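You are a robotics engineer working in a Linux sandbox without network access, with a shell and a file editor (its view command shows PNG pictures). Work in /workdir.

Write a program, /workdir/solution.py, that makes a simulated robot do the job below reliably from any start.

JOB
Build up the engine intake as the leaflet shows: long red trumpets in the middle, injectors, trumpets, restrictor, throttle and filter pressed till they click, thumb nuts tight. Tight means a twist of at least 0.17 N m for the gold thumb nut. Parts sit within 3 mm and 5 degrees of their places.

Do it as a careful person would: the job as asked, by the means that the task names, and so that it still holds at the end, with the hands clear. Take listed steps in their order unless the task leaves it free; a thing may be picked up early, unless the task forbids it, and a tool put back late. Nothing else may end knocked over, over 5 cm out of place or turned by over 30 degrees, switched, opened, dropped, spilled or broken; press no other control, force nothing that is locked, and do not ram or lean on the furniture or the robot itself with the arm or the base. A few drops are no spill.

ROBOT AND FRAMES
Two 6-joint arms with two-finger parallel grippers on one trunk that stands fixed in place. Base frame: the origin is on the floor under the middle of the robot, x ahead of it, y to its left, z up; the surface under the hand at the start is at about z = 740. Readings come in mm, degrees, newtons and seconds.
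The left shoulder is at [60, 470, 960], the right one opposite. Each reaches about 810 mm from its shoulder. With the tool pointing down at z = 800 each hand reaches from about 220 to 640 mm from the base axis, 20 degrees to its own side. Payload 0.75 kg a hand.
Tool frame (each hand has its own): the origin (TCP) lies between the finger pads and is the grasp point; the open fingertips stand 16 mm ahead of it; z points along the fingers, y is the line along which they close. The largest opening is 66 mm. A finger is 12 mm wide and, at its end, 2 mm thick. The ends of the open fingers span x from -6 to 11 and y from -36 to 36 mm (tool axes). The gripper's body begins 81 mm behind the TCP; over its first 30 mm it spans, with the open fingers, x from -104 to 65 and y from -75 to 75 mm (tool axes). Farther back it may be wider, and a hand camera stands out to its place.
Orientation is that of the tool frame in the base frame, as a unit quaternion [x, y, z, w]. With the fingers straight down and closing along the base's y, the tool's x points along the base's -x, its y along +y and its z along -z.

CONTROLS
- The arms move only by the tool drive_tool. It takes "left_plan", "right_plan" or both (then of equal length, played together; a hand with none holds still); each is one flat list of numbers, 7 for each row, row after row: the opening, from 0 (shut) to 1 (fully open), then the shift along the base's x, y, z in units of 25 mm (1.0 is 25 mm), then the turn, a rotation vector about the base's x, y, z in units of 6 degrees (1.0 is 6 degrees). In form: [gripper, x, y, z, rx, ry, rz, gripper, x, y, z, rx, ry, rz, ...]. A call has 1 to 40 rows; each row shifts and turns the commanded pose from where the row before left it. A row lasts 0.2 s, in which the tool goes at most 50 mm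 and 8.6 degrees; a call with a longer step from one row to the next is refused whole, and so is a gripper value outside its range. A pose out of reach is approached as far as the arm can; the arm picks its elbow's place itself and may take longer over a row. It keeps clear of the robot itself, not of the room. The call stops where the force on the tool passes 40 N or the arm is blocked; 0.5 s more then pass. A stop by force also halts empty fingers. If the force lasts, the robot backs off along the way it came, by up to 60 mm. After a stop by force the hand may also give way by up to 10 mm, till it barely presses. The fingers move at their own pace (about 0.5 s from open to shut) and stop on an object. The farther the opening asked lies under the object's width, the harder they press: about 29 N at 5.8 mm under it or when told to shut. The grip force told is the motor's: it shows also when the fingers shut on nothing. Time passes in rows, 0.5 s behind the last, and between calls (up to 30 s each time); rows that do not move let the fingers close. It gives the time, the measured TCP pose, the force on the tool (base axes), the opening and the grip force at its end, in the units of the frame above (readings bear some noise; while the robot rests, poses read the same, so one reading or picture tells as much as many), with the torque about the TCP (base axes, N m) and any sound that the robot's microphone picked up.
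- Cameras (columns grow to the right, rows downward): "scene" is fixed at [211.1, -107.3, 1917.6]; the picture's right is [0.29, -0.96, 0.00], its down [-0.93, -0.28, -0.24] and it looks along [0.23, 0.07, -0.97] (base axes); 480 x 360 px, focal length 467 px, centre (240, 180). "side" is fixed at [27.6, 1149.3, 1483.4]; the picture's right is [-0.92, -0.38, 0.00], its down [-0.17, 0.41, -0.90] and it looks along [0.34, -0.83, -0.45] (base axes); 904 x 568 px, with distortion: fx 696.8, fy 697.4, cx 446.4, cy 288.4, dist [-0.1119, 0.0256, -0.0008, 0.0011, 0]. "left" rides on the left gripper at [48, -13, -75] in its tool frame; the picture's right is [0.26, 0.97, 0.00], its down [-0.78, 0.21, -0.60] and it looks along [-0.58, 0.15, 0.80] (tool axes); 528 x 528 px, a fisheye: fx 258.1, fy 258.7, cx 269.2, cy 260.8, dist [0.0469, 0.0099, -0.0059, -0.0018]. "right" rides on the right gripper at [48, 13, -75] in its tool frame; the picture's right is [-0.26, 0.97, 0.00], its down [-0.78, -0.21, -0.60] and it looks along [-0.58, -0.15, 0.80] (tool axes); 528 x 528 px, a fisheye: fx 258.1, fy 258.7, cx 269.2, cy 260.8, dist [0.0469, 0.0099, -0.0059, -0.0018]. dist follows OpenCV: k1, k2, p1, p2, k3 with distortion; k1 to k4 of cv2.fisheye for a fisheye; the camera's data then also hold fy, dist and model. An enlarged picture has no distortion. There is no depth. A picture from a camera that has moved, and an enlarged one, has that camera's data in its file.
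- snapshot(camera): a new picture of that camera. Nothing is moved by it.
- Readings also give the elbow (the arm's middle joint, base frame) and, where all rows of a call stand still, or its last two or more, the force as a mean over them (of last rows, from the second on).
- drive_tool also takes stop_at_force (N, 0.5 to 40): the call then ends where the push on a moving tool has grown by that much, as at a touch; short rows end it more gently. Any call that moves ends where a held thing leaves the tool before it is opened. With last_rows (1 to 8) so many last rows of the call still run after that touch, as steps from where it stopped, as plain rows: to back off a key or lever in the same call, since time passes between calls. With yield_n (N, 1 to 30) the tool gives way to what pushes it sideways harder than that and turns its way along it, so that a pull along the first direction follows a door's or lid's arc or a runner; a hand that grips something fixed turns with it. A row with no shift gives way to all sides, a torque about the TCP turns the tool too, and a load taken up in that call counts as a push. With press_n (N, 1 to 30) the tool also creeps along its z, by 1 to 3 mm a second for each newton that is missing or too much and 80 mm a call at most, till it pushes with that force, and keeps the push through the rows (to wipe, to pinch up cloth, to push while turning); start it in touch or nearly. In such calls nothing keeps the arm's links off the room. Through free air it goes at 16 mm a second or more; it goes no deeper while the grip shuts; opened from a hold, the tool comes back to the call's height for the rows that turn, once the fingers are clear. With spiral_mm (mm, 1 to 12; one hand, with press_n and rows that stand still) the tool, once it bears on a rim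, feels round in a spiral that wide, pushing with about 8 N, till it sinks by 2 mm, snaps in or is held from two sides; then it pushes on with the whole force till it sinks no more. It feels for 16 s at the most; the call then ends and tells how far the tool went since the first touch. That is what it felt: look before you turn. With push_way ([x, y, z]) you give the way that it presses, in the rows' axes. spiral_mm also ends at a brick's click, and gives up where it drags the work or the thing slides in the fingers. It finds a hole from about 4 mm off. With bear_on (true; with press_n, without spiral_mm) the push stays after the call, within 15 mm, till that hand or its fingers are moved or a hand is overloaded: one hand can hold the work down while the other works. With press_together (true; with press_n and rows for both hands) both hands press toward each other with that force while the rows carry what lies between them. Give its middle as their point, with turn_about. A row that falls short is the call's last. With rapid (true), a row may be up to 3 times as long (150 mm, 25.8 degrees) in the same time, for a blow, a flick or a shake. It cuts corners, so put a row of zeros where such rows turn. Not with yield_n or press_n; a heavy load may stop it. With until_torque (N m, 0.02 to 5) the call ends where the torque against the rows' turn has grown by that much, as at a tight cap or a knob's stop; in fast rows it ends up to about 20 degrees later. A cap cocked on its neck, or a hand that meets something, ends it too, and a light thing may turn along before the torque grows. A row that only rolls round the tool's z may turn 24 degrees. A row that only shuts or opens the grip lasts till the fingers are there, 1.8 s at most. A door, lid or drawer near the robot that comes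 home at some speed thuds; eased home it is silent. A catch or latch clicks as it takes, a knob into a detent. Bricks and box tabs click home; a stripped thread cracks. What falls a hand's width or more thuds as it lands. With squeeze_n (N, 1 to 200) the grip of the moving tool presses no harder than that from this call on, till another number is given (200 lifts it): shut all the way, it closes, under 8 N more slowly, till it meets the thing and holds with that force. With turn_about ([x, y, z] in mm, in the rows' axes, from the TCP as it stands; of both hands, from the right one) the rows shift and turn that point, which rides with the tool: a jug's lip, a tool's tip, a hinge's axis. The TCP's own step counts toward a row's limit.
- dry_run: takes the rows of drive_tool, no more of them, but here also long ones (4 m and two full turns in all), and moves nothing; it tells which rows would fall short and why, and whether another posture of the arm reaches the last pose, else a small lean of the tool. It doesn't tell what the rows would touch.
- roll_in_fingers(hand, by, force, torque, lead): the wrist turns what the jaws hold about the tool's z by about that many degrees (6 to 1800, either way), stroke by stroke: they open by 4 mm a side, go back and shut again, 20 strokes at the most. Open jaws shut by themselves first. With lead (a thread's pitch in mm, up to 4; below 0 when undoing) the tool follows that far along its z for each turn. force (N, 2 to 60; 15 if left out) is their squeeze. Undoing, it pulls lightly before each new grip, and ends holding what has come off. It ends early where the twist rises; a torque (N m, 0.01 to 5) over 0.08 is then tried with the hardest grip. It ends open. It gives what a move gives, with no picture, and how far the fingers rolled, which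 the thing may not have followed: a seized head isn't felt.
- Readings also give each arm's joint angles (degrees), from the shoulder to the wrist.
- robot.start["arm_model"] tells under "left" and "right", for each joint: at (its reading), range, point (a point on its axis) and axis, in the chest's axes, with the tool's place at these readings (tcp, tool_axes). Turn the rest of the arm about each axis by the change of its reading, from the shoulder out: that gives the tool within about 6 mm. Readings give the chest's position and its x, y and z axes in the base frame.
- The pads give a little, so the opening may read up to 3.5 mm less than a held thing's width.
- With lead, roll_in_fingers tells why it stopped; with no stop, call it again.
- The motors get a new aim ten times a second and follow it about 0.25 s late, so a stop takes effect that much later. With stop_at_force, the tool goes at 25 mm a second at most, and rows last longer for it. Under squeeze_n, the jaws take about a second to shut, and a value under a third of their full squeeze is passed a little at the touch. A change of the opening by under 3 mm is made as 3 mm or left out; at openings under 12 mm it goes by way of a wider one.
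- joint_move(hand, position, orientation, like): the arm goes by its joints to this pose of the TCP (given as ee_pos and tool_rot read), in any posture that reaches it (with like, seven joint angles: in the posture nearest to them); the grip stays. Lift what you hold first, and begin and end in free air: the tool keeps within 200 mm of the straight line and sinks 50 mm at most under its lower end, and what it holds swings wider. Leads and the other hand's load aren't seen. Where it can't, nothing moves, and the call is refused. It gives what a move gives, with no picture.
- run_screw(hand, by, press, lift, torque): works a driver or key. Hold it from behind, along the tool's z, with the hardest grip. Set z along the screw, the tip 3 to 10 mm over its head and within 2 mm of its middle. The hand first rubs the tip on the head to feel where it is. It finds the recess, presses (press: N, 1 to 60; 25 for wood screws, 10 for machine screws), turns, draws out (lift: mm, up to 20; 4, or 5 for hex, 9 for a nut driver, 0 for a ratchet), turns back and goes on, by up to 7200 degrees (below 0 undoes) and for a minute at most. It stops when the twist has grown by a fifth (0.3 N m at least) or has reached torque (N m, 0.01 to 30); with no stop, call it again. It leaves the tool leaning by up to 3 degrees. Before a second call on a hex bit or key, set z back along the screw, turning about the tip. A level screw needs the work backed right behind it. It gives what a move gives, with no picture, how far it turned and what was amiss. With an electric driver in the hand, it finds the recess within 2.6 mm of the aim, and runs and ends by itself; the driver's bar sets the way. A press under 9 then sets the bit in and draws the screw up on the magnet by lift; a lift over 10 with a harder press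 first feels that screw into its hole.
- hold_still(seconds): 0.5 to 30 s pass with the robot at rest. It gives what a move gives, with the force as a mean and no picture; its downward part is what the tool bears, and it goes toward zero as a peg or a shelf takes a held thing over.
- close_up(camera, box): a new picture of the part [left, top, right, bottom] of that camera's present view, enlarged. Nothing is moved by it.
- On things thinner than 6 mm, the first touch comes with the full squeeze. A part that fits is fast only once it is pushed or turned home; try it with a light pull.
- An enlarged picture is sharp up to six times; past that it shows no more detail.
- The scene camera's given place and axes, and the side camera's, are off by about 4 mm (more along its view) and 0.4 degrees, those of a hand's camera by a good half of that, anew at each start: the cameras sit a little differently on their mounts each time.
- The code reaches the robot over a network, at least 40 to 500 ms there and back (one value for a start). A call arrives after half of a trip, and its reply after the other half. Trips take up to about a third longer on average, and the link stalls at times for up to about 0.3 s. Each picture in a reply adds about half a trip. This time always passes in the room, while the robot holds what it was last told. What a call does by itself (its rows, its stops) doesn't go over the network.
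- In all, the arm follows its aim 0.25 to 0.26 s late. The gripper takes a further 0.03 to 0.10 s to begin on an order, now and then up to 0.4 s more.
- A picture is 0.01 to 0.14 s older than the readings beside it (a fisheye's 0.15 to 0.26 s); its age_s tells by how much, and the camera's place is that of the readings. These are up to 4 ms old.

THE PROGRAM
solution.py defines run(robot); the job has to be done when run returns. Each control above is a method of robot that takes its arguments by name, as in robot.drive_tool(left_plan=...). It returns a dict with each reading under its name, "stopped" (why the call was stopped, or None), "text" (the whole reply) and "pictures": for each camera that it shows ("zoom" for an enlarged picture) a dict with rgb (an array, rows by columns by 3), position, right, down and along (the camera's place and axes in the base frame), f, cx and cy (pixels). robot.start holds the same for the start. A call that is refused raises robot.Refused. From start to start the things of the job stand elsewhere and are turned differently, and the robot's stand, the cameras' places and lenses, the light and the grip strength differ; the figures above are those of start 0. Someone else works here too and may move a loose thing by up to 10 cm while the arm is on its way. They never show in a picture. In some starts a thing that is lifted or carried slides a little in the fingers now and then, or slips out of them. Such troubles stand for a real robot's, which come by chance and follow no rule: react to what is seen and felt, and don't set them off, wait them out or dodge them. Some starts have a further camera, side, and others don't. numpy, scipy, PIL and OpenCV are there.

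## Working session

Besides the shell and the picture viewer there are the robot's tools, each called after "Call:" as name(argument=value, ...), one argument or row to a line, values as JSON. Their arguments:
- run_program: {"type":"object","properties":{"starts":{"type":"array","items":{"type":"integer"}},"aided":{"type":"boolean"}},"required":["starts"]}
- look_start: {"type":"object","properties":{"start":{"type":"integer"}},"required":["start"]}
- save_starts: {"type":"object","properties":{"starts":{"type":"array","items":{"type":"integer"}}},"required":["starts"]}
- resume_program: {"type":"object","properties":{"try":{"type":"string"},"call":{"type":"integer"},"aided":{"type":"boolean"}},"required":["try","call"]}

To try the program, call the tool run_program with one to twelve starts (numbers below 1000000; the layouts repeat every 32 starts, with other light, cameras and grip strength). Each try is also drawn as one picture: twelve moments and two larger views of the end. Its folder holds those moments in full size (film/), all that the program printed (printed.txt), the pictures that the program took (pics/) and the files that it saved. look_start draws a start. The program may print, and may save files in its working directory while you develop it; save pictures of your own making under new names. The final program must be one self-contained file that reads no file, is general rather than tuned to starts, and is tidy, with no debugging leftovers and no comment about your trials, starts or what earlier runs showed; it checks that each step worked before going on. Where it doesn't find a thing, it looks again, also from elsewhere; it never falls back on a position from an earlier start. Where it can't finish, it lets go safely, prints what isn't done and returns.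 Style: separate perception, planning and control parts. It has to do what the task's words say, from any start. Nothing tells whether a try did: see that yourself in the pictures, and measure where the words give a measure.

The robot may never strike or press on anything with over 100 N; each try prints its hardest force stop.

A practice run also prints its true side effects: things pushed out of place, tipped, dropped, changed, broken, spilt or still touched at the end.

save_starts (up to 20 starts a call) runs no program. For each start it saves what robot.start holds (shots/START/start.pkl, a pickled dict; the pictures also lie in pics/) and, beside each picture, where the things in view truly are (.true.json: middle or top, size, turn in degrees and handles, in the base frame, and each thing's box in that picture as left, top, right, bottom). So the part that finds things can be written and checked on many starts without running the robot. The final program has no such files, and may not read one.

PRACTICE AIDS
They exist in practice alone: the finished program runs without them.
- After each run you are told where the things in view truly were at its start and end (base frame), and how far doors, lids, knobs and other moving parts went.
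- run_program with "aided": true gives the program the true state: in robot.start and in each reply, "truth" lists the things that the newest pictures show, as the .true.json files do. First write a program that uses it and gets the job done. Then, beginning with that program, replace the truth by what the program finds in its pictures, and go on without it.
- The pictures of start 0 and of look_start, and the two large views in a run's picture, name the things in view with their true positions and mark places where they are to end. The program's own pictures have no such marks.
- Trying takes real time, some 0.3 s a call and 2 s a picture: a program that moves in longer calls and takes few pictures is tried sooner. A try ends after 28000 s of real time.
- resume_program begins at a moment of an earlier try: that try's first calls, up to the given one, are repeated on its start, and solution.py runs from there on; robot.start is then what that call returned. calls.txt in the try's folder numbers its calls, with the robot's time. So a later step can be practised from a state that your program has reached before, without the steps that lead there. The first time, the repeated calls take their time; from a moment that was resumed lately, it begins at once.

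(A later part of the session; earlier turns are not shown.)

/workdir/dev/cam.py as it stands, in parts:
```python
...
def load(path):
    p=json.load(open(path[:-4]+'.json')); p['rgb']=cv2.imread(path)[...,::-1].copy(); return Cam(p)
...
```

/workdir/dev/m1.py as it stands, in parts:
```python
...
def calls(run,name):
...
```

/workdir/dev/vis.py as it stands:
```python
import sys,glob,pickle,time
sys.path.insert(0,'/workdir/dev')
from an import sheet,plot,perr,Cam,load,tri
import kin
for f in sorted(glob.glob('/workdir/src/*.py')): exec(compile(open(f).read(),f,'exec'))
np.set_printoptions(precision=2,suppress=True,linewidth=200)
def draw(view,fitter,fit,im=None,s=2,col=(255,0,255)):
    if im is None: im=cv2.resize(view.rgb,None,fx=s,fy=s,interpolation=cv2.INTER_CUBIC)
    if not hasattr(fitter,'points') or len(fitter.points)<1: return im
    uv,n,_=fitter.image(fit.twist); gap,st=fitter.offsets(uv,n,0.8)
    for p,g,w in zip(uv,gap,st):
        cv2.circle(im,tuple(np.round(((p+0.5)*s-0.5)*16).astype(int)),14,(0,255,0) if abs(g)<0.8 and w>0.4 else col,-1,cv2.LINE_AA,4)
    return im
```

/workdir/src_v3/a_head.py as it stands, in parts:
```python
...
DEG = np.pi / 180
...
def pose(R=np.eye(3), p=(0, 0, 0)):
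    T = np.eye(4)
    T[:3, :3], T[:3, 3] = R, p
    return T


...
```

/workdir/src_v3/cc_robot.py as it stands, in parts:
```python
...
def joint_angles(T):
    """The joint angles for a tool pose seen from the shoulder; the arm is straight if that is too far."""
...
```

```bash
cd /workdir/dev && python m1.py 025_start6 left 218 243; python - <<'E'
import pickle,numpy as np
from vis import *
L=pickle.load(open('/workdir/runs/025_start6/calls.pkl','rb'))
sh=np.array([60,470.,960])
for n,f,kw,r in L:
    if 219<=n<=228 and 'left_ee_pos' in r:
        T=pose(Rotation.from_quat(r['left_tool_rot']).as_matrix(),np.array(r['left_ee_pos'])-sh)
        print(n,r['left_ee_pos'],r['left_tool_rot'],r['left_joint angles'],(joint_angles(T)/DEG).round(2),r['left_elbow'],r['chest position'])
E
```

```text
220 4 dc [ 0.68  2.19  0.7  -0.36 -2.1   0.22] dq [ 0.65  0.59  0.54 -0.14 -2.01  0.05] q-c [-0.37 -0.37  1.13 -0.07 -0.79 -0.35] 
221 3 dc [-0.    0.    0.   -0.85  0.61  0.82] dq [-0.01  0.04  0.14 -0.88  0.61  0.76] q-c [-0.38 -0.33  1.27 -0.1  -0.8  -0.41] 
222 3 dc [-0.   -0.    0.    0.27 -0.79  0.13] dq [ 0.06 -0.08  0.15  0.04 -0.92  0.76] q-c [-0.32 -0.4   1.41 -0.33 -0.93  0.22] 
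223 3 dc [ 0.    0.01 -0.   -0.42  0.62 -0.4 ] dq [-0.01  0.07 -0.08 -0.19  0.63 -0.61] q-c [-0.33 -0.33  1.34 -0.1  -0.92  0.02] 
224 3 dc [-0.   -0.    0.    0.29 -0.57  0.32] dq [ 0.03  0.05 -0.05  0.03 -0.42  0.6 ] q-c [-0.3  -0.28  1.28 -0.35 -0.77  0.29] 
225 3 dc [ 0.    0.   -0.   -0.34  0.56 -0.35] dq [-0.   -0.06  0.13 -0.34  0.21 -0.42] q-c [-0.31 -0.34  1.42 -0.36 -1.12  0.22] 
226 3 dc [-0.   -0.    0.    0.29 -0.44  0.23] dq [-0.02  0.01  0.02  0.65 -0.35 -0.47] q-c [-0.32 -0.33  1.43  0.   -1.03 -0.48] 
227 3 dc [ 0.   -1.71  0.04 -0.63  0.28  0.46] dq [ 0.   -0.09  0.03 -0.83  0.27  0.82] q-c [-0.32  1.29  1.43 -0.19 -1.03 -0.12] 
228 6 dc [-0.    2.72 -0.06  0.02  0.03 -0.01] dq [ 0.01  0.54 -0.09 -0.08  0.02  0.02] q-c [-0.31 -0.88  1.39 -0.29 -1.04 -0.09] 
229 6 dc [-0.1   0.03  0.48  0.21  0.13 -0.08] dq [-0.1   0.09 -0.18  0.23  0.19 -0.39] q-c [-0.31 -0.82  0.73 -0.27 -0.99 -0.4 ] 
230 6 dc [-0.09 -1.22 -0.72  0.07 -0.01 -0.38] dq [-0.02 -0.12  0.06  0.22  0.37 -0.58] q-c [-0.23  0.27  1.52 -0.13 -0.61 -0.6 ] 
231 3 dc [-0.02 -1.67 -1.08  0.5   1.9  -0.95] dq [ 0.02 -0.8  -0.72  0.27  1.64 -0.09] q-c [-0.2   1.15  1.88 -0.36 -0.87  0.26] 
232 3 dc [-0.43 -0.42 -0.49  1.27  0.11 -0.7 ] dq [-0.26 -0.33 -0.43  1.37  0.13 -0.87] q-c [-0.03  1.24  1.94 -0.26 -0.85  0.08] 
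235 5 dc [ 0.6   2.16  2.09 -1.62 -2.77  1.44] dq [ 0.27  0.54  1.15 -1.35 -2.66  1.  ] q-c [-0.36 -0.38  0.99  0.01 -0.74 -0.36] 
236 3 dc [-0.    0.11 -0.   -0.01  0.76  0.25] dq [ 0.    0.17  0.17 -0.15  0.6   0.25] q-c [-0.35 -0.33  1.17 -0.14 -0.9  -0.36] 
237 3 dc [ 0.   -1.78  0.04  0.25 -0.7   0.06] dq [-0.   -0.08 -0.2   0.18 -0.39  0.14] q-c [-0.36  1.37  0.92 -0.2  -0.59 -0.27] 
238 3 dc [ 0.    0.   -0.   -0.19  0.59 -0.24] dq [ 0.05 -0.1   0.24 -0.34  0.32  0.14] q-c [-0.31  1.27  1.16 -0.35 -0.86  0.11] 
239 3 dc [ 0.   -0.    0.    0.13 -0.62 -0.1 ] dq [ 0.03 -0.05  0.02  0.25 -0.56 -0.42] q-c [-0.28  1.22  1.18 -0.23 -0.8  -0.21] 
240 3 dc [-0.    0.   -0.   -0.36  0.56  0.35] dq [ 0.   -0.07  0.09 -0.37  0.55  0.34] q-c [-0.28  1.16  1.27 -0.25 -0.8  -0.22] 
241 3 dc [-0.   -0.    0.    0.27 -0.74  0.05] dq [-0.04  0.06 -0.07  0.48 -0.99  0.02] q-c [-0.32  1.22  1.2  -0.04 -1.05 -0.25] 
242 3 dc [ 0.    0.01 -0.   -0.2   0.96 -0.27] dq [ 0.01 -0.07  0.06 -0.36  1.13  0.03] q-c [-0.32  1.14  1.26 -0.2  -0.88  0.06] 
243 6 dc [-0.    2.59 -0.05  0.01  0.03 -0.01] dq [-0.01  0.59  0.07  0.06 -0.2  -0.14] q-c [-0.33 -0.87  1.38 -0.16 -1.1  -0.07] 
220 [476.6, 84.2, 887.2] [0.518, 0.836, -0.084, 0.161] [40.5, 34.1, 0.0, 75.7, 8.6, 50.6, -27.5] [-40.47  34.    75.76  -8.58  50.67  27.39] [225.1, 329.0, 1174.8] [0.0, 0.0, 959.9]
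221 [472.9, 83.9, 885.6] [0.521, 0.835, -0.089, 0.154] [40.5, 34.1, 0.0, 75.8, 9.5, 51.3, -28.2] [-40.48  34.05  75.9   -9.47  51.27  28.15] [225.1, 329.0, 1174.8] [0.0, 0.0, 959.9]
222 [475.4, 83.1, 886.5] [0.525, 0.831, -0.088, 0.162] [40.5, 34.1, 0.0, 75.8, 9.3, 50.4, -28.8] [-40.42  33.97  76.04  -9.43  50.35  28.91] [225.9, 329.1, 1175.0] [0.0, 0.0, 959.9]
223 [473.5, 83.6, 885.6] [0.521, 0.835, -0.09, 0.156] [40.4, 34.1, 0.0, 75.8, 9.6, 51.1, -28.2] [-40.43  34.04  75.97  -9.62  50.98  28.3 ] [225.9, 329.1, 1175.0] [0.0, 0.0, 959.9]
224 [475.1, 83.0, 885.9] [0.524, 0.831, -0.089, 0.16] [40.4, 34.1, 0.0, 75.9, 9.5, 50.5, -28.9] [-40.4   34.09  75.91  -9.59  50.56  28.9 ] [225.9, 329.1, 1175.0] [0.0, 0.0, 959.9]
225 [473.5, 83.0, 885.6] [0.52, 0.834, -0.092, 0.157] [40.4, 34.2, 0.0, 75.9, 9.8, 50.9, -28.4] [-40.4   34.03  76.05  -9.93  50.77  28.48] [225.9, 329.1, 1175.0] [0.0, 0.0, 959.9]
226 [475.3, 83.7, 885.5] [0.519, 0.835, -0.088, 0.16] [40.4, 34.2, 0.0, 75.9, 9.3, 50.5, -28.0] [-40.42  34.04  76.06  -9.28  50.42  28.  ] [225.9, 329.1, 1175.0] [0.0, 0.0, 959.9]
227 [473.2, 82.5, 886.2] [0.522, 0.833, -0.093, 0.158] [40.4, 34.1, 0.0, 75.9, 10.1, 50.9, -28.8] [-40.42  33.95  76.1  -10.11  50.69  28.82] [225.9, 329.1, 1175.0] [0.0, 0.0, 959.9]
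228 [472.9, 82.6, 881.4] [0.522, 0.834, -0.093, 0.154] [40.4, 34.6, 0.0, 75.9, 10.2, 50.8, -29.0] [-40.41  34.5   76.   -10.19  50.71  28.84] [227.1, 328.1, 1173.0] [-0.1, 0.0, 959.9]
```

```bash
cd /workdir; ls; wc -l src/*; cat mk.sh
```

```text
dev
mk.sh
pics
runs
shots
solution.py
src
src_v1
src_v2
src_v3
start0
tmp
  106 src/a_head.py
  162 src/b_solids.py
  116 src/c_things.py
   70 src/cc_robot.py
  226 src/d_vision.py
  124 src/e_survey.py
  265 src/f_plan.py
  247 src/g_arm.py
  108 src/h_bench.py
  329 src/i_job.py
 1753 total
#!/bin/bash
cd /workdir; export LC_ALL=C
if [ -z "$1" ]; then cat src/*.py > solution.py; else cat src/*.py dev/hooks.py dev/xlib.py dev/$1.py > solution.py; fi
python -c "exec(open('/workdir/solution.py').read())"
```

```bash
cd /workdir; cat src/a_head.py src/c_things.py src/cc_robot.py
```

```text
"""Builds up the engine intake on its jig with two soft arms.

The file has five parts: geometry, the shapes of the things, perception, planning and
control; the job itself comes last. Lengths are in mm and angles in radians unless a name
says otherwise. A pose is a 4 x 4 matrix.
"""
import itertools

import cv2
import numpy as np
from scipy.spatial import ConvexHull
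from scipy.spatial.transform import Rotation


class Mishap(Exception):
    """Something that went wrong and may come right with a new look and a new try."""


class Trouble(Exception):
    """Something that keeps the job from going on."""


# ======================================================================================
# Geometry
# ======================================================================================
DEG = np.pi / 180
UP = np.array([0.0, 0.0, 1.0])


def rot_y(a):
    c, s = np.cos(a), np.sin(a)
    return np.array([[c, 0, s], [0, 1, 0], [-s, 0, c]])


def rot_z(a):
    c, s = np.cos(a), np.sin(a)
    return np.array([[c, -s, 0], [s, c, 0], [0, 0, 1]])


def rot_of(vector):
    return cv2.Rodrigues(np.asarray(vector, float))[0]


def rotvec(R):
    return Rotation.from_matrix(R).as_rotvec()


def pose(R=np.eye(3), p=(0, 0, 0)):
    T = np.eye(4)
    T[:3, :3], T[:3, 3] = R, p
    return T


def upright(x, y, z, yaw=0.0):
    return pose(rot_z(yaw), (x, y, z))


def inv(T):
    return pose(T[:3, :3].T, -T[:3, :3].T @ T[:3, 3])


def apply(T, points):
    return np.asarray(points, float) @ T[:3, :3].T + T[:3, 3]


def shifted(T, by):
    return pose(T[:3, :3], T[:3, 3] + by)


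def nudge(twist):
    """The pose of a small shift (first three numbers) and turn (last three)."""
    return pose(rot_of(twist[3:]), twist[:3])


def twist_of(T):
    return np.r_[T[:3, 3], rotvec(T[:3, :3])]


def yaw_of(T):
    return np.arctan2(T[1, 0] - T[0, 1], T[0, 0] + T[1, 1])


def tilt_of(T):
    return np.arccos(np.clip(T[2, 2], -1, 1))


def wrap(angle, period=2 * np.pi):
    return (angle + period / 2) % period - period / 2


def length(v):
    return np.linalg.norm(v, axis=-1)


def spread(shift, turn_deg):
    """Six standard deviations from those of a shift (mm) and of a turn (degrees)."""
    return np.r_[np.broadcast_to(shift, 3), np.broadcast_to(turn_deg, 3) * DEG]




def between(A, B, step, turn_step=7.5 * DEG):
    """Evenly spaced poses on the straight way from A to B, without A."""
    shift, turn = B[:3, 3] - A[:3, 3], rotvec(B[:3, :3] @ A[:3, :3].T)
    count = int(max(length(shift) / step, length(turn) / turn_step)) + 1
    return [pose(rot_of(turn * t) @ A[:3, :3], A[:3, 3] + shift * t) for t in np.arange(1, count + 1) / count]


class Kind:
    """What is known about a sort of thing. Its frame lies in the middle of its foot, turned as it
    is on the finished intake. period is the turn after which it looks the same (0 if round);
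    face is the height of the edges that show best from above; paint, if it has a colour, is the
    range of its hue (degrees) and its least saturation."""

    def __init__(self, name, solids, count, face, paint=None, period=0.0):
        self.name, self.solids, self.count = name, solids, count
        self.face, self.paint, self.period = face, paint, period
        self.low = np.min([s.low for s in solids], 0)
        self.high = np.max([s.high for s in solids], 0)
        self.height = self.high[2]


def board(half_width, run, rise):
    corners = [(x, y, z) for x, z in ((0, 2), (run, rise), (run, 0)) for y in (-half_width, half_width)]
    return Hull(corners, [(0, 1), (0, 2), (1, 3), (2, 3)], sparse=2)


def trumpet(height):
    wall = [(18.3, 0), (18.3, 7.5), (21, 7.5), (21, 10.5), (19, 12.5), (19, height - 14), (21.5, height - 6),
            (26, height - 2), (26, height)]
    bore = [(16, 0), (16, height - 14), (19.5, height - 4), (23.5, height)]
    return [Round(wall, bore, [(26, height - 0.5), (21, 7.5)])]


TABLE_Z = 740.0
CYLINDERS_Y = (-105, -35, 35, 105)
STUDS_Y = (-70, 70)
FRONT_X = -78.0
PLATE_Z, BOSS_Z, DECK_Z, FRONT_TIP_Z, REAR_TIP_Z = 13.9, 25.9, 55.9, 90.3, 130.3
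RACK_SLOTS_Y, RACK_FLOOR_Z = (-82.5, -27.5, 27.5, 82.5), 6.5
THROTTLE_SHAFT = pose(rot_of((np.pi / 2, 0, 0)), (0, 0, 19.4))

JIG = Kind("jig", [
    Slab(rectangle(-114, 50, -150, 150), 0, 7.4, levels=(), sparse=2),
    Slab(rectangle(-112.8, -99.2, -30, 30), 7, 8.2),
    Slab(rectangle(-94, 26, -128, 128), 7.4, PLATE_Z, sparse=2),
    Slab(clipped(44, 148, 5.3, 17.8), 47, DECK_Z, holes=[(0, y, 19) for y in CYLINDERS_Y], sparse=2),
    *[Round(cylinder(23, PLATE_Z, 47), cylinder(19, PLATE_Z, 47), at=(0, y), outline=False) for y in CYLINDERS_Y],
    *[Round([(11, PLATE_Z), (11, BOSS_Z - 1), (10, BOSS_Z)], [(5.3, PLATE_Z), (5.3, BOSS_Z - 0.8), (6, BOSS_Z)],
            [(11, PLATE_Z), (5.3, BOSS_Z - 0.8)], at=(FRONT_X, y)) for y in CYLINDERS_Y],
    *[Round(cylinder(2.85, PLATE_Z, FRONT_TIP_Z), at=(FRONT_X, y)) for y in STUDS_Y],
    *[Round(cylinder(2.85, DECK_Z, REAR_TIP_Z), at=(0, y)) for y in STUDS_Y],
], 1, DECK_Z, period=2 * np.pi)
LEAFLET = Kind("leaflet", [board(210, 149, 259)], 1, 2, period=2 * np.pi)
RACK = Kind("rack", [Slab(rectangle(-20, 20, -105, 105), 0, 17, sparse=1.5)], 1, 17, (20, 50, 0.3), np.pi)
INJECTOR = Kind("injector", [
    Round([(4.2, 0), (4.9, 0.9), (4.9, 11), (7.7, 11), (7.7, 23), (8, 23), (8, 40), (5.6, 44.5), (4.9, 44.5), (4.9, 51.3), (3.4, 52.8)],
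          rings=[(4.9, 0.9), (7.7, 11), (8, 23), (4.9, 51.3), (3.4, 52.8)]),
    Slab(rectangle(-15.4, -6, -6, 6), 29.4, 38, levels=(29.4,)),
    Laid(Slab(rectangle(30.3, 36.7, -4.3, 4.3), 0, 15.4), pose(rot_y(-np.pi / 2))),
], 4, 52.8, (105, 160, 0.5), 2 * np.pi)
PILLAR = Kind("pillar", [
    Round(cylinder(9, 0, 46), [(3.25, 0), (3.25, 45), (4.2, 46)], [(9, 45.3), (3.25, 45), (4.2, 46), (9, 0.7)]),
], 2, 45.3)
RAIL = Kind("fuel rail", [
    Slab(rectangle(-11, 11, -122, 122), 0, 18, holes=[(0, y, 3.5) for y in STUDS_Y], levels=(0, 18)),
    Slab(rectangle(-7, 7, -138, 138), 2, 16, levels=()),
], 1, 18, (250, 300, 0.35), np.pi)
NUT = Kind("thumb nut", [Knurl(11, 0.45, 18, 3.3, 3, 13), Round(cylinder(7, 0, 3), outline=False)], 4, 13, (34, 64, 0.5))
SHORT = Kind("short trumpet", trumpet(36), 2, 36, (195, 240, 0.45))
LONG = Kind("long trumpet", trumpet(50), 2, 50, (-16, 12, 0.6))
COVER = Kind("plenum cover", [
    Slab(clipped(41, 145, 5.2, 17.4), 0, 62, holes=[(0, y, 3.7) for y in STUDS_Y], sparse=2),
    Round([(23.1, 62), (23.1, 75), (21.9, 76)], [(18.2, 62), (18.2, 75), (19.2, 76)], [(23.1, 75), (21.9, 76), (18.2, 75), (23.1, 63)]),
], 1, 62, period=np.pi)
RESTRICTOR = Kind("restrictor", [
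    Round([(17.9, 0), (17.9, 9), (21.8, 9), (21.8, 13.8), (18.2, 15.5), (13.1, 35), (13.1, 41), (21.9, 47), (21.9, 59)],
          [(14, 0), (10, 40), (18, 50), (18, 58), (19.4, 59)], [(21.9, 59), (19.4, 59), (21.9, 47), (21.8, 9.5)]),
], 1, 59, (12, 34, 0.7))
THROTTLE = Kind("throttle", [
    Round([(17.9, 0), (17.9, 9), (22.9, 9), (22.9, 28.5), (22, 29.4), (17.9, 29.4), (17.9, 38.3), (17.2, 39)],
          cylinder(14.9, 0, 39), [(17.9, 38.3), (14.9, 38.4), (22.9, 28.5), (22.9, 9.8)]),
    Laid(Round(cylinder(8, 23, 27.1), rings=[(8, 23), (8, 27.1)]), THROTTLE_SHAFT),
    Laid(Round(cylinder(2.4, -25, 23), rings=[(2.4, -25)]), THROTTLE_SHAFT),
], 1, 39, period=2 * np.pi)
FILTER = Kind("air filter", [
    Round([(28, 0), (28, 12), (27, 12), (22.7, 52), (24, 52), (24, 60), (12, 63)], rings=[(28, 0.5), (28, 12), (24, 60)]),
], 1, 60)


class Thing(Body):
    """A thing in the room. Once it is set on the jig it has a seat, and `move` is the transfer that
    brought it there."""

    def __init__(self, kind, T):
        super().__init__(kind.solids, T)
        self.kind = kind
        self.seat, self.move, self.clicked = None, None, False


class Seat:
    """Where a part belongs on the jig. It first meets what takes it `depth` above that, and comes to
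    `rest` above it till it is pressed or screwed home. host is the kind that takes it, if not the jig."""

    def __init__(self, kind, x, y, z, depth, rest=0.0, host=None):
        self.kind, self.T, self.depth, self.rest, self.host = kind, pose(p=(x, y, z)), depth, rest, host


LEAFLET_STEPS = (
    ("injectors", [Seat(INJECTOR, FRONT_X, y, 15.5, 10.5, 1.5) for y in CYLINDERS_Y]),
    ("rail pillars", [Seat(PILLAR, FRONT_X, y, PLATE_Z, FRONT_TIP_Z - PLATE_Z) for y in STUDS_Y]),
    ("fuel rail", [Seat(RAIL, FRONT_X, 0, 60, FRONT_TIP_Z - 60)]),
    ("nuts on the rail", [Seat(NUT, FRONT_X, y, 78, FRONT_TIP_Z - 78, 6.3) for y in STUDS_Y]),
    ("trumpets", [Seat(LONG if abs(y) < 70 else SHORT, 0, y, 48, 8, 1.5) for y in CYLINDERS_Y]),
    ("plenum cover", [Seat(COVER, 0, 0, DECK_Z, REAR_TIP_Z - DECK_Z)]),
    ("nuts on the cover", [Seat(NUT, 0, y, 118, REAR_TIP_Z - 118, 6.3) for y in STUDS_Y]),
    ("restrictor", [Seat(RESTRICTOR, 0, 0, 123, 9, 1.5, COVER)]),
    ("throttle", [Seat(THROTTLE, 0, 0, 173, 9, 1.5, RESTRICTOR)]),
    ("air filter", [Seat(FILTER, 0, 0, 203, 9, 1.5, THROTTLE)]),
)




# ======================================================================================
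# The robot's build
# ======================================================================================
UPPER_ARM, ELBOW_OFFSET, FOREARM, WRIST_TO_TCP = 305.94, 11.31 * DEG, 300.0, 199.7
FULL_OPENING = 66.0
PINCH = np.array([2.0, 0.0, 10.0])   # the point between the fingertips that holds a thing
TIP = np.array([7.5, 0.0, 15.5])     # the point between the fingertips that presses on a thing


def tool_pose(q):
    """The tool's pose, seen from the shoulder, at the six joint angles."""
    waist = rot_z(q[0])
    forearm = waist @ rot_y(q[1] + q[2])
    R = forearm @ rot_z(q[3]) @ rot_y(q[4]) @ rot_z(q[5])
    return pose(R, (waist @ rot_y(q[1] + ELBOW_OFFSET))[:, 2] * UPPER_ARM + forearm[:, 2] * FOREARM + R[:, 2] * WRIST_TO_TCP)


def joint_angles(T):
    """The joint angles for a tool pose seen from the shoulder; the arm is straight if that is too far."""
    wrist = T[:3, 3] - T[:3, 2] * WRIST_TO_TCP
    bend = np.arccos(np.clip((wrist @ wrist - UPPER_ARM ** 2 - FOREARM ** 2) / (2 * UPPER_ARM * FOREARM), -1, 1))
    waist = np.arctan2(wrist[1], wrist[0])
    pitch = np.arctan2(np.hypot(*wrist[:2]), wrist[2]) - np.arctan2(FOREARM * np.sin(bend), UPPER_ARM + FOREARM * np.cos(bend))
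    M = (rot_z(waist) @ rot_y(pitch + bend)).T @ T[:3, :3]
    return np.array([waist, pitch - ELBOW_OFFSET, bend + ELBOW_OFFSET, np.arctan2(M[1, 2], M[0, 2]),
                     np.arccos(np.clip(M[2, 2], -1, 1)), np.arctan2(M[2, 1], -M[2, 0])])


def hand_pose(point, heading, lean, spot=PINCH):
    """The pose of a tool that has its spot at a point and its jaws level, and leans by `lean` from
    straight down so that the fingers point toward `heading`."""
    R = rot_z(heading) @ rot_y(np.pi - lean)
    return pose(R, point - R @ spot)


def heading_of(T):
    return np.arctan2(-T[0, 1], T[1, 1])


def lean_of(T):
    return np.arctan2(-T[2, 0], -T[2, 2])


def finger_section(back):
    """A finger's extent in x, and in y from its pad, `back` mm behind its tip."""
    return (np.interp(back, (0, 68, 88), (-3.5, -29, -21)), np.interp(back, (0, 68, 88), (7.5, 27, 21)),
            0.1 * back, min(2 + 0.5 * back, 28))


def fingers(T, opening):
    """The two fingers of a tool at T as a body."""
    corners = np.array([(x, y + opening / 2, 16.0 - back) for back in (0, 52, 68, 88)
                        for x in finger_section(back)[:2] for y in finger_section(back)[2:]])
    return Body([Hull(corners), Hull(corners * (1, -1, 1))], T)


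def hand_balls(opening, camera):
    """Balls (x, y, z, radius) in the tool frame that cover the hand."""
    balls = []
    for back in (1, 3, 5.5, 8.5, 12, 16, 21, 27, 34, 42, 52, 64, 78):
        x0, x1, y0, y1 = finger_section(back)
        r = (y1 - y0) / 2
        for x in np.linspace(x0 + 0.8 * r, x1 - 0.8 * r, 5):
            balls += [(x, side * (opening / 2 + y0 + r), 16 - back, r) for side in (-1, 1)]
    balls += [(x, y, -87, 16) for x in (-8, 8) for y in np.linspace(-64, 64, 11)]
    balls += [(x, 0, z, 30) for x, z in ((-12, -115), (-5, -145), (0, -175), (0, -205))]
    balls += [(x, y, z, 17) for x, z in ((-50, -122), (-72, -120), (-95, -110), (-98, -122)) for y in (-9, 9)]
    return np.array(balls + [(*(camera + (4.6, 0, -6.4)), 14), (32, camera[1], -85, 8)])
```

```bash
cd /workdir; cat src/f_plan.py
```

```text
# ======================================================================================
# Planning
# ======================================================================================
LONGEST_REACH = 582.0
LEANS, FAN = np.arange(10, 56, 5) * DEG, np.arange(-90, 91, 10) * DEG
PICK_LIFT, RELAY_COST, LONGEST_STROKE = 40.0, 6.0, 150 * DEG
EASY_ELBOW, LOOSE_TOP = 60 * DEG, TABLE_Z + 78
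JOINT_RANGE = np.array([[-100, -60, 36, -115, 16, -165], [100, 67, 150, 115, 120, 165]]) * DEG


class Grip:
    """How a kind is held: the height of the pinch on it, its width there, the headings of the tool
    in its frame (any if None), and its weight (N)."""

    def __init__(self, height, width, headings=None, weight=0.4, slack=12.0):
        self.height, self.width, self.weight = height, width, weight
        self.headings = None if headings is None else np.array(headings) * DEG
        self.opening = min(width + slack, FULL_OPENING)


GRIPS = {
    INJECTOR: Grip(33, 16, (-6, 0, 6)),
    PILLAR: Grip(40, 18),
    RAIL: Grip(12, 22, (-90, 90), 1.3),
    NUT: Grip(11.5, 22.5, weight=0.1),
    SHORT: Grip(31, 52),
    LONG: Grip(45, 52),
    COVER: Grip(74.5, 46, range(-180, 180, 10), 3.3),
    RESTRICTOR: Grip(55, 43.5),
    THROTTLE: Grip(24, 45.5, [*range(40, 141, 10), *range(-140, -39, 10)], 0.9),
    FILTER: Grip(58, 44, slack=17),
}
# The kinds that click: the push (N) that the grip passes on without sliding, and for a push from above
# the height of the fingertips on the part and the opening on the way there and in the push.
PRESSES = {
    INJECTOR: (20, 44, 22, 0),
    SHORT: (8, 36, 44, 44),
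    LONG: (8, 50, 44, 44),
    RESTRICTOR: (8, 59, 36, 36),
    THROTTLE: (8, 39, 28.5, 28.5),
    FILTER: (8, 63, 14, 14),
}


def ease(arm, T):
    """How far the joints stay from the ends of their useful range at a pose; negative if beyond."""
    q = arm.calibration.joints(T)
    return np.minimum(q - JOINT_RANGE[0], JOINT_RANGE[1] - q).min()


def stretch(arm, T):
    """How much straighter than is good the elbow is at a pose; there the friction shows as a large force."""
    return max(EASY_ELBOW - arm.calibration.joints(T)[2], 0)


def clearance(balls, poses, bodies, within, floor=TABLE_Z - 2):
    """For each pose, the least gap between balls that ride with it and the floor or the bodies."""
    poses = np.reshape(poses, (-1, 4, 4))
    centres = balls[:, :3] @ poses[:, :3, :3].transpose(0, 2, 1) + poses[:, None, :3, 3]
    gaps = centres[..., 2] - floor
    low, high = centres.min((0, 1)), centres.max((0, 1))
    reach = within + balls[:, 3].max()
    for body in bodies:
        corners = np.vstack(bounding_corners(body))
        if (corners.min(0) - reach < high).all() and (corners.max(0) + reach > low).all():
            gaps = np.minimum(gaps, body.distance(centres, reach))
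    return np.minimum((gaps - balls[:, 3]).min(1), within)


def has_room(arm, T, obstacles):
    """Whether the arm can take the hand, as it is now, to a pose, and the hand touches nothing there."""
    return ease(arm, T) > -4 * DEG and clearance(hand_balls(arm.opening, arm.mount[:3, 3]), T, obstacles, 6.0)[0] > 0


def load_balls(kind, in_tool):
    """Balls in the tool frame that mark the bottom and the top of a held thing."""
    grid = np.stack(np.meshgrid(*[np.linspace(a, b, int((b - a) / 14) + 2) for a, b in zip(kind.low[:2], kind.high[:2])],
                                [0, kind.height / 2]), -1).reshape(-1, 3)
    if not kind.period:
        grid[:, :2] /= np.maximum(length(grid[:, :2]) / kind.high[0], 1)[:, None]
    return np.c_[apply(in_tool, grid), np.zeros(len(grid))]


def natural_heading(arm, point):
    return np.arctan2(*(point - arm.shoulder)[1::-1])


def stance_costs(arm, point, headings, lean, grip, obstacles, lift):
    """What it costs to pinch at a point from each heading and to rise from there by `lift`: infinite
    if it can't be done, otherwise low where the arm is at ease and the hand has room."""
    poses = [hand_pose(point, heading, lean) for heading in headings]
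    eases = np.array([min(ease(arm, T), ease(arm, shifted(T, lift * UP))) for T in poses])
    costs = np.full(len(poses), np.inf)
    possible = np.flatnonzero(eases > 0)
    if len(possible):
        balls = hand_balls(grip.opening, arm.mount[:3, 3])
        balls[:, 3] += np.interp(-balls[:, 2], (-10, 70), (0, 4))
        column = [shifted(poses[k], rise * UP) for k in possible for rise in (0, 12, 25, 45)]
        room = clearance(balls, column, obstacles, 6.0).reshape(-1, 4).min(1)
        askew = wrap(np.asarray(headings)[possible] - natural_heading(arm, point))
        strain = np.array([max(stretch(arm, poses[k]), stretch(arm, shifted(poses[k], lift * UP))) for k in possible])
        costs[possible] = np.where(room > 0, (6 - room) ** 2 / 6 + 3 * np.exp(-eases[possible] / (6 * DEG))
                                   + (1 + grip.weight) * (strain / (14 * DEG)) ** 2
                                   + (askew / (60 * DEG)) ** 2 + ((lean - 22 * DEG) / (22 * DEG)) ** 2, np.inf)
    return costs


class Transfer:
    """How an arm takes a thing to a goal: the tool's poses at both ends, and the cost."""

    def __init__(self, cost=np.inf, arm=None, thing=None, pick=None, place=None):
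        self.cost, self.arm, self.thing, self.pick, self.place = cost, arm, thing, pick, place
        self.origin = None if thing is None else thing.T
        self.goal = None if thing is None else place @ inv(pick) @ thing.T


class Planner:
    """Plans transfers among things that stand still."""

    def __init__(self, arms, things, table):
        self.arms, self.things, self.table, self.known = arms, things, table, {}

    def stances(self, arm, thing, T, lift):
        """The pinch point on a thing at T, the headings to try, and their costs for each lean."""
        key = (arm.name, thing.kind.name, T.tobytes())
            grip, obstacles = GRIPS[thing.kind], [other for other in self.things if other is not thing]
            point = apply(T, (0, 0, grip.height))
            headings = natural_heading(arm, point) + FAN if grip.headings is None else yaw_of(T) + grip.headings
            costs = np.array([stance_costs(arm, point, headings, lean, grip, obstacles, lift) for lean in LEANS])
            self.known[key] = point, headings, costs

    def transfer(self, arm, thing, goal, lift, moved=None):
        """The best way for this arm to take a thing (from the pose `moved`, if given) to a goal, which
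        it has to enter from `lift` above."""
        source, here, picks = self.stances(arm, thing, thing.T if moved is None else moved, PICK_LIFT)
        best = Transfer()
        if np.isinf(picks).all():
            return best
        for turn in np.arange(0, 6.2, thing.kind.period or 7):
            target, there, places = self.stances(arm, thing, goal @ upright(0, 0, 0, turn), lift)
            if thing.kind.period:
                costs = picks + places
                lean, a = np.unravel_index(costs.argmin(), costs.shape)
                b = a
            else:
                lean = (picks.min(1) + places.min(1)).argmin()
                a, b = picks[lean].argmin(), places[lean].argmin()
            cost = picks[lean, a] + places[lean, b]
            if cost < best.cost:
                best = Transfer(cost, arm, thing, hand_pose(source, here[a], LEANS[lean]), hand_pose(target, there[b], LEANS[lean]))
        return best

    def resting_places(self, thing, arms):
        """Free poses on the table for a thing, those first that are handy for both of the arms."""
        obstacles = [other for other in self.things if other is not thing]
        foot = load_balls(thing.kind, np.eye(4))[:, :3] + 8 * UP
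        places = []
        for yaw in np.arange(0, thing.kind.period or 0.1, 15 * DEG if thing.kind.period == np.pi else 45 * DEG):
            poses = np.array([upright(x, y, TABLE_Z, yaw) for x in range(260, 560, 30) for y in range(-390, 391, 30)])
            points = foot @ poses[0, :3, :3].T + poses[:, None, :3, 3]
            room = np.min([body.distance(points, 45.0).min(1) for body in obstacles], 0)
            within = -self.table.distance(points).max(1)
            handy = sum(((length(poses[:, :2, 3] - arm.shoulder[:2]) - 500) / 130) ** 4 for arm in arms)
            places += [(h + ((45 - r) / 20) ** 2, T) for h, r, w, T in zip(handy, room, within, poses) if r > 14 and w > 15]
        return [T for _, T in sorted(places, key=lambda place: place[0])]

    def relay(self, thing, goal, lift):
        """The first leg of the best way to a goal on which the thing is set down once; it bears the whole cost."""
        easiest = lambda T, rise: min(self.arms, key=lambda arm: self.stances(arm, thing, T, rise)[2].min())
        first, second = easiest(thing.T, PICK_LIFT), easiest(goal, lift)
        best, tried = Transfer(), []
        for T in self.resting_places(thing, (first, second)):
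            if len(tried) >= (3 if np.isfinite(best.cost) else 25):
                break
            if all(length(twist_of(inv(T) @ other) / spread(55, 10)) > 1 for other in tried):
                tried.append(T)
                leg = self.transfer(first, thing, T, PICK_LIFT)
                if leg.cost < best.cost:
                    leg.cost += RELAY_COST + self.transfer(second, thing, goal, lift, T).cost
                    best = min(best, leg, key=lambda t: t.cost)
        return best

    def next_move(self, candidates, goal, lift):
        """The cheapest transfer that brings one of the candidates to the goal, or on its way there."""
        cheapest = lambda transfers: min(transfers, key=lambda t: t.cost)
        direct = cheapest(self.transfer(arm, thing, goal, lift) for thing in candidates for arm in self.arms)
        if direct.cost < RELAY_COST + 3 or candidates[0].kind is INJECTOR:
            return direct
        handiest = min(candidates, key=lambda t: min(self.stances(arm, t, t.T, PICK_LIFT)[2].min() for arm in self.arms))
        return cheapest([direct, self.relay(handiest, goal, lift)])


def polar(arm, T):
    """A pose as the wrist's distance, bearing and height from the shoulder, the heading against that
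    bearing, and the lean."""
    wrist = T[:3, 3] - T[:3, 2] * WRIST_TO_TCP - arm.shoulder
    bearing = np.arctan2(wrist[1], wrist[0])
    return np.array([length(wrist[:2]), bearing, wrist[2], wrap(heading_of(T) - bearing), lean_of(T)])


def from_polar(arm, numbers):
    distance, bearing, height, heading, lean = numbers
    distance = min(distance, np.sqrt(LONGEST_REACH ** 2 - height ** 2))
    R = rot_z(bearing + heading) @ rot_y(np.pi - lean)
    return pose(R, arm.shoulder + (distance * np.cos(bearing), distance * np.sin(bearing), height) + R[:, 2] * WRIST_TO_TCP)


def unfolded(arm, numbers):
    """The pose for polar numbers, with the lean lessened as far as needed to keep the wrist bent."""
    numbers = np.array(numbers)
    while True:
        T = from_polar(arm, numbers)
        q = arm.calibration.joints(T)
        if numbers[4] < 0 or (q[4] > JOINT_RANGE[0, 4] - 2 * DEG and abs(q[3]) < JOINT_RANGE[1, 3] + 5 * DEG):
            return T
        numbers[4] -= 1 * DEG


def sweep(arm, A, B, step, turn_step):
    """Poses from A (left out) to B on a way that swings about the shoulder."""
    a, b = polar(arm, A), polar(arm, B)
    way = [unfolded(arm, a + (b - a) * t) for t in np.linspace(0, 1, 9)]
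    count = int(np.ceil(sum(max(length(Q[:3, 3] - P[:3, 3]) / step, length(rotvec(Q[:3, :3] @ P[:3, :3].T)) / turn_step)
                            for P, Q in zip(way, way[1:]))))
    return [unfolded(arm, a + (b - a) * k / count) for k in range(1, count)] + [B]


def plan_route(arm, goal, balls, obstacles):
    """The corners of a way to the goal: up, across above all that stands or may stand there, and down."""
    start, best = arm.tool, (-np.inf, None)
    raised = lambda T, z: unfolded(arm, polar(arm, shifted(T, (z - T[2, 3]) * UP)))
    at_ends = min(clearance(balls, [start, goal], obstacles, 20.0).min() - 1.0, 15.0)
    top = max(start[2, 3], goal[2, 3])
    for corners in [[goal]] + [[raised(start, z), raised(goal, z), goal] for z in np.arange(top, top + 240, 25)]:
        across, upright_leg = (15.0, LOOSE_TOP - 10), (min(at_ends, 3.0), TABLE_Z - 2)
        needs = [across] if len(corners) == 1 else [upright_leg, across, upright_leg]
        spare = min(clearance(balls, sweep(arm, A, B, 12.0, 5 * DEG), obstacles, 20.0, floor).min() - need
                    for A, B, (need, floor) in zip([start] + corners, corners, needs))
        if spare >= 0:
            return corners
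        best = max(best, (spare, corners), key=lambda entry: entry[0])
    return best[1]


def plan_strokes(arms, nut, obstacles):
    """The arm, the lean and the first and last heading for the best strokes that screw a nut down."""
    grip, options = GRIPS[NUT], []
    point = apply(nut, (0, 0, grip.height))
    for arm, lean in itertools.product(arms, np.arange(0, 56, 5) * DEG):
        headings = natural_heading(arm, point) + np.arange(90, -91, -5) * DEG
        free = np.isfinite(stance_costs(arm, point, headings, lean, grip, obstacles, 14))
        strains = np.array([stretch(arm, hand_pose(point, heading, lean)) for heading in headings])
        for strain in np.arange(0, 21, 4) * DEG:
            for a, b in np.flatnonzero(np.diff(np.r_[0, free & (strains <= strain), 0])).reshape(-1, 2):
                span = min(headings[a] - headings[b - 1], LONGEST_STROKE)
                merit = np.log(span + 1e-6) - lean / (80 * DEG) - (strain / (16 * DEG)) ** 2
                options.append((merit, arm, lean, (headings[a] + headings[b - 1]) / 2, span))
    if not options:
        raise Trouble("no hand can get at the nut")
    _, arm, lean, middle, span = max(options, key=lambda option: option[0])
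    return arm, lean, middle + span / 2, middle - span / 2
```

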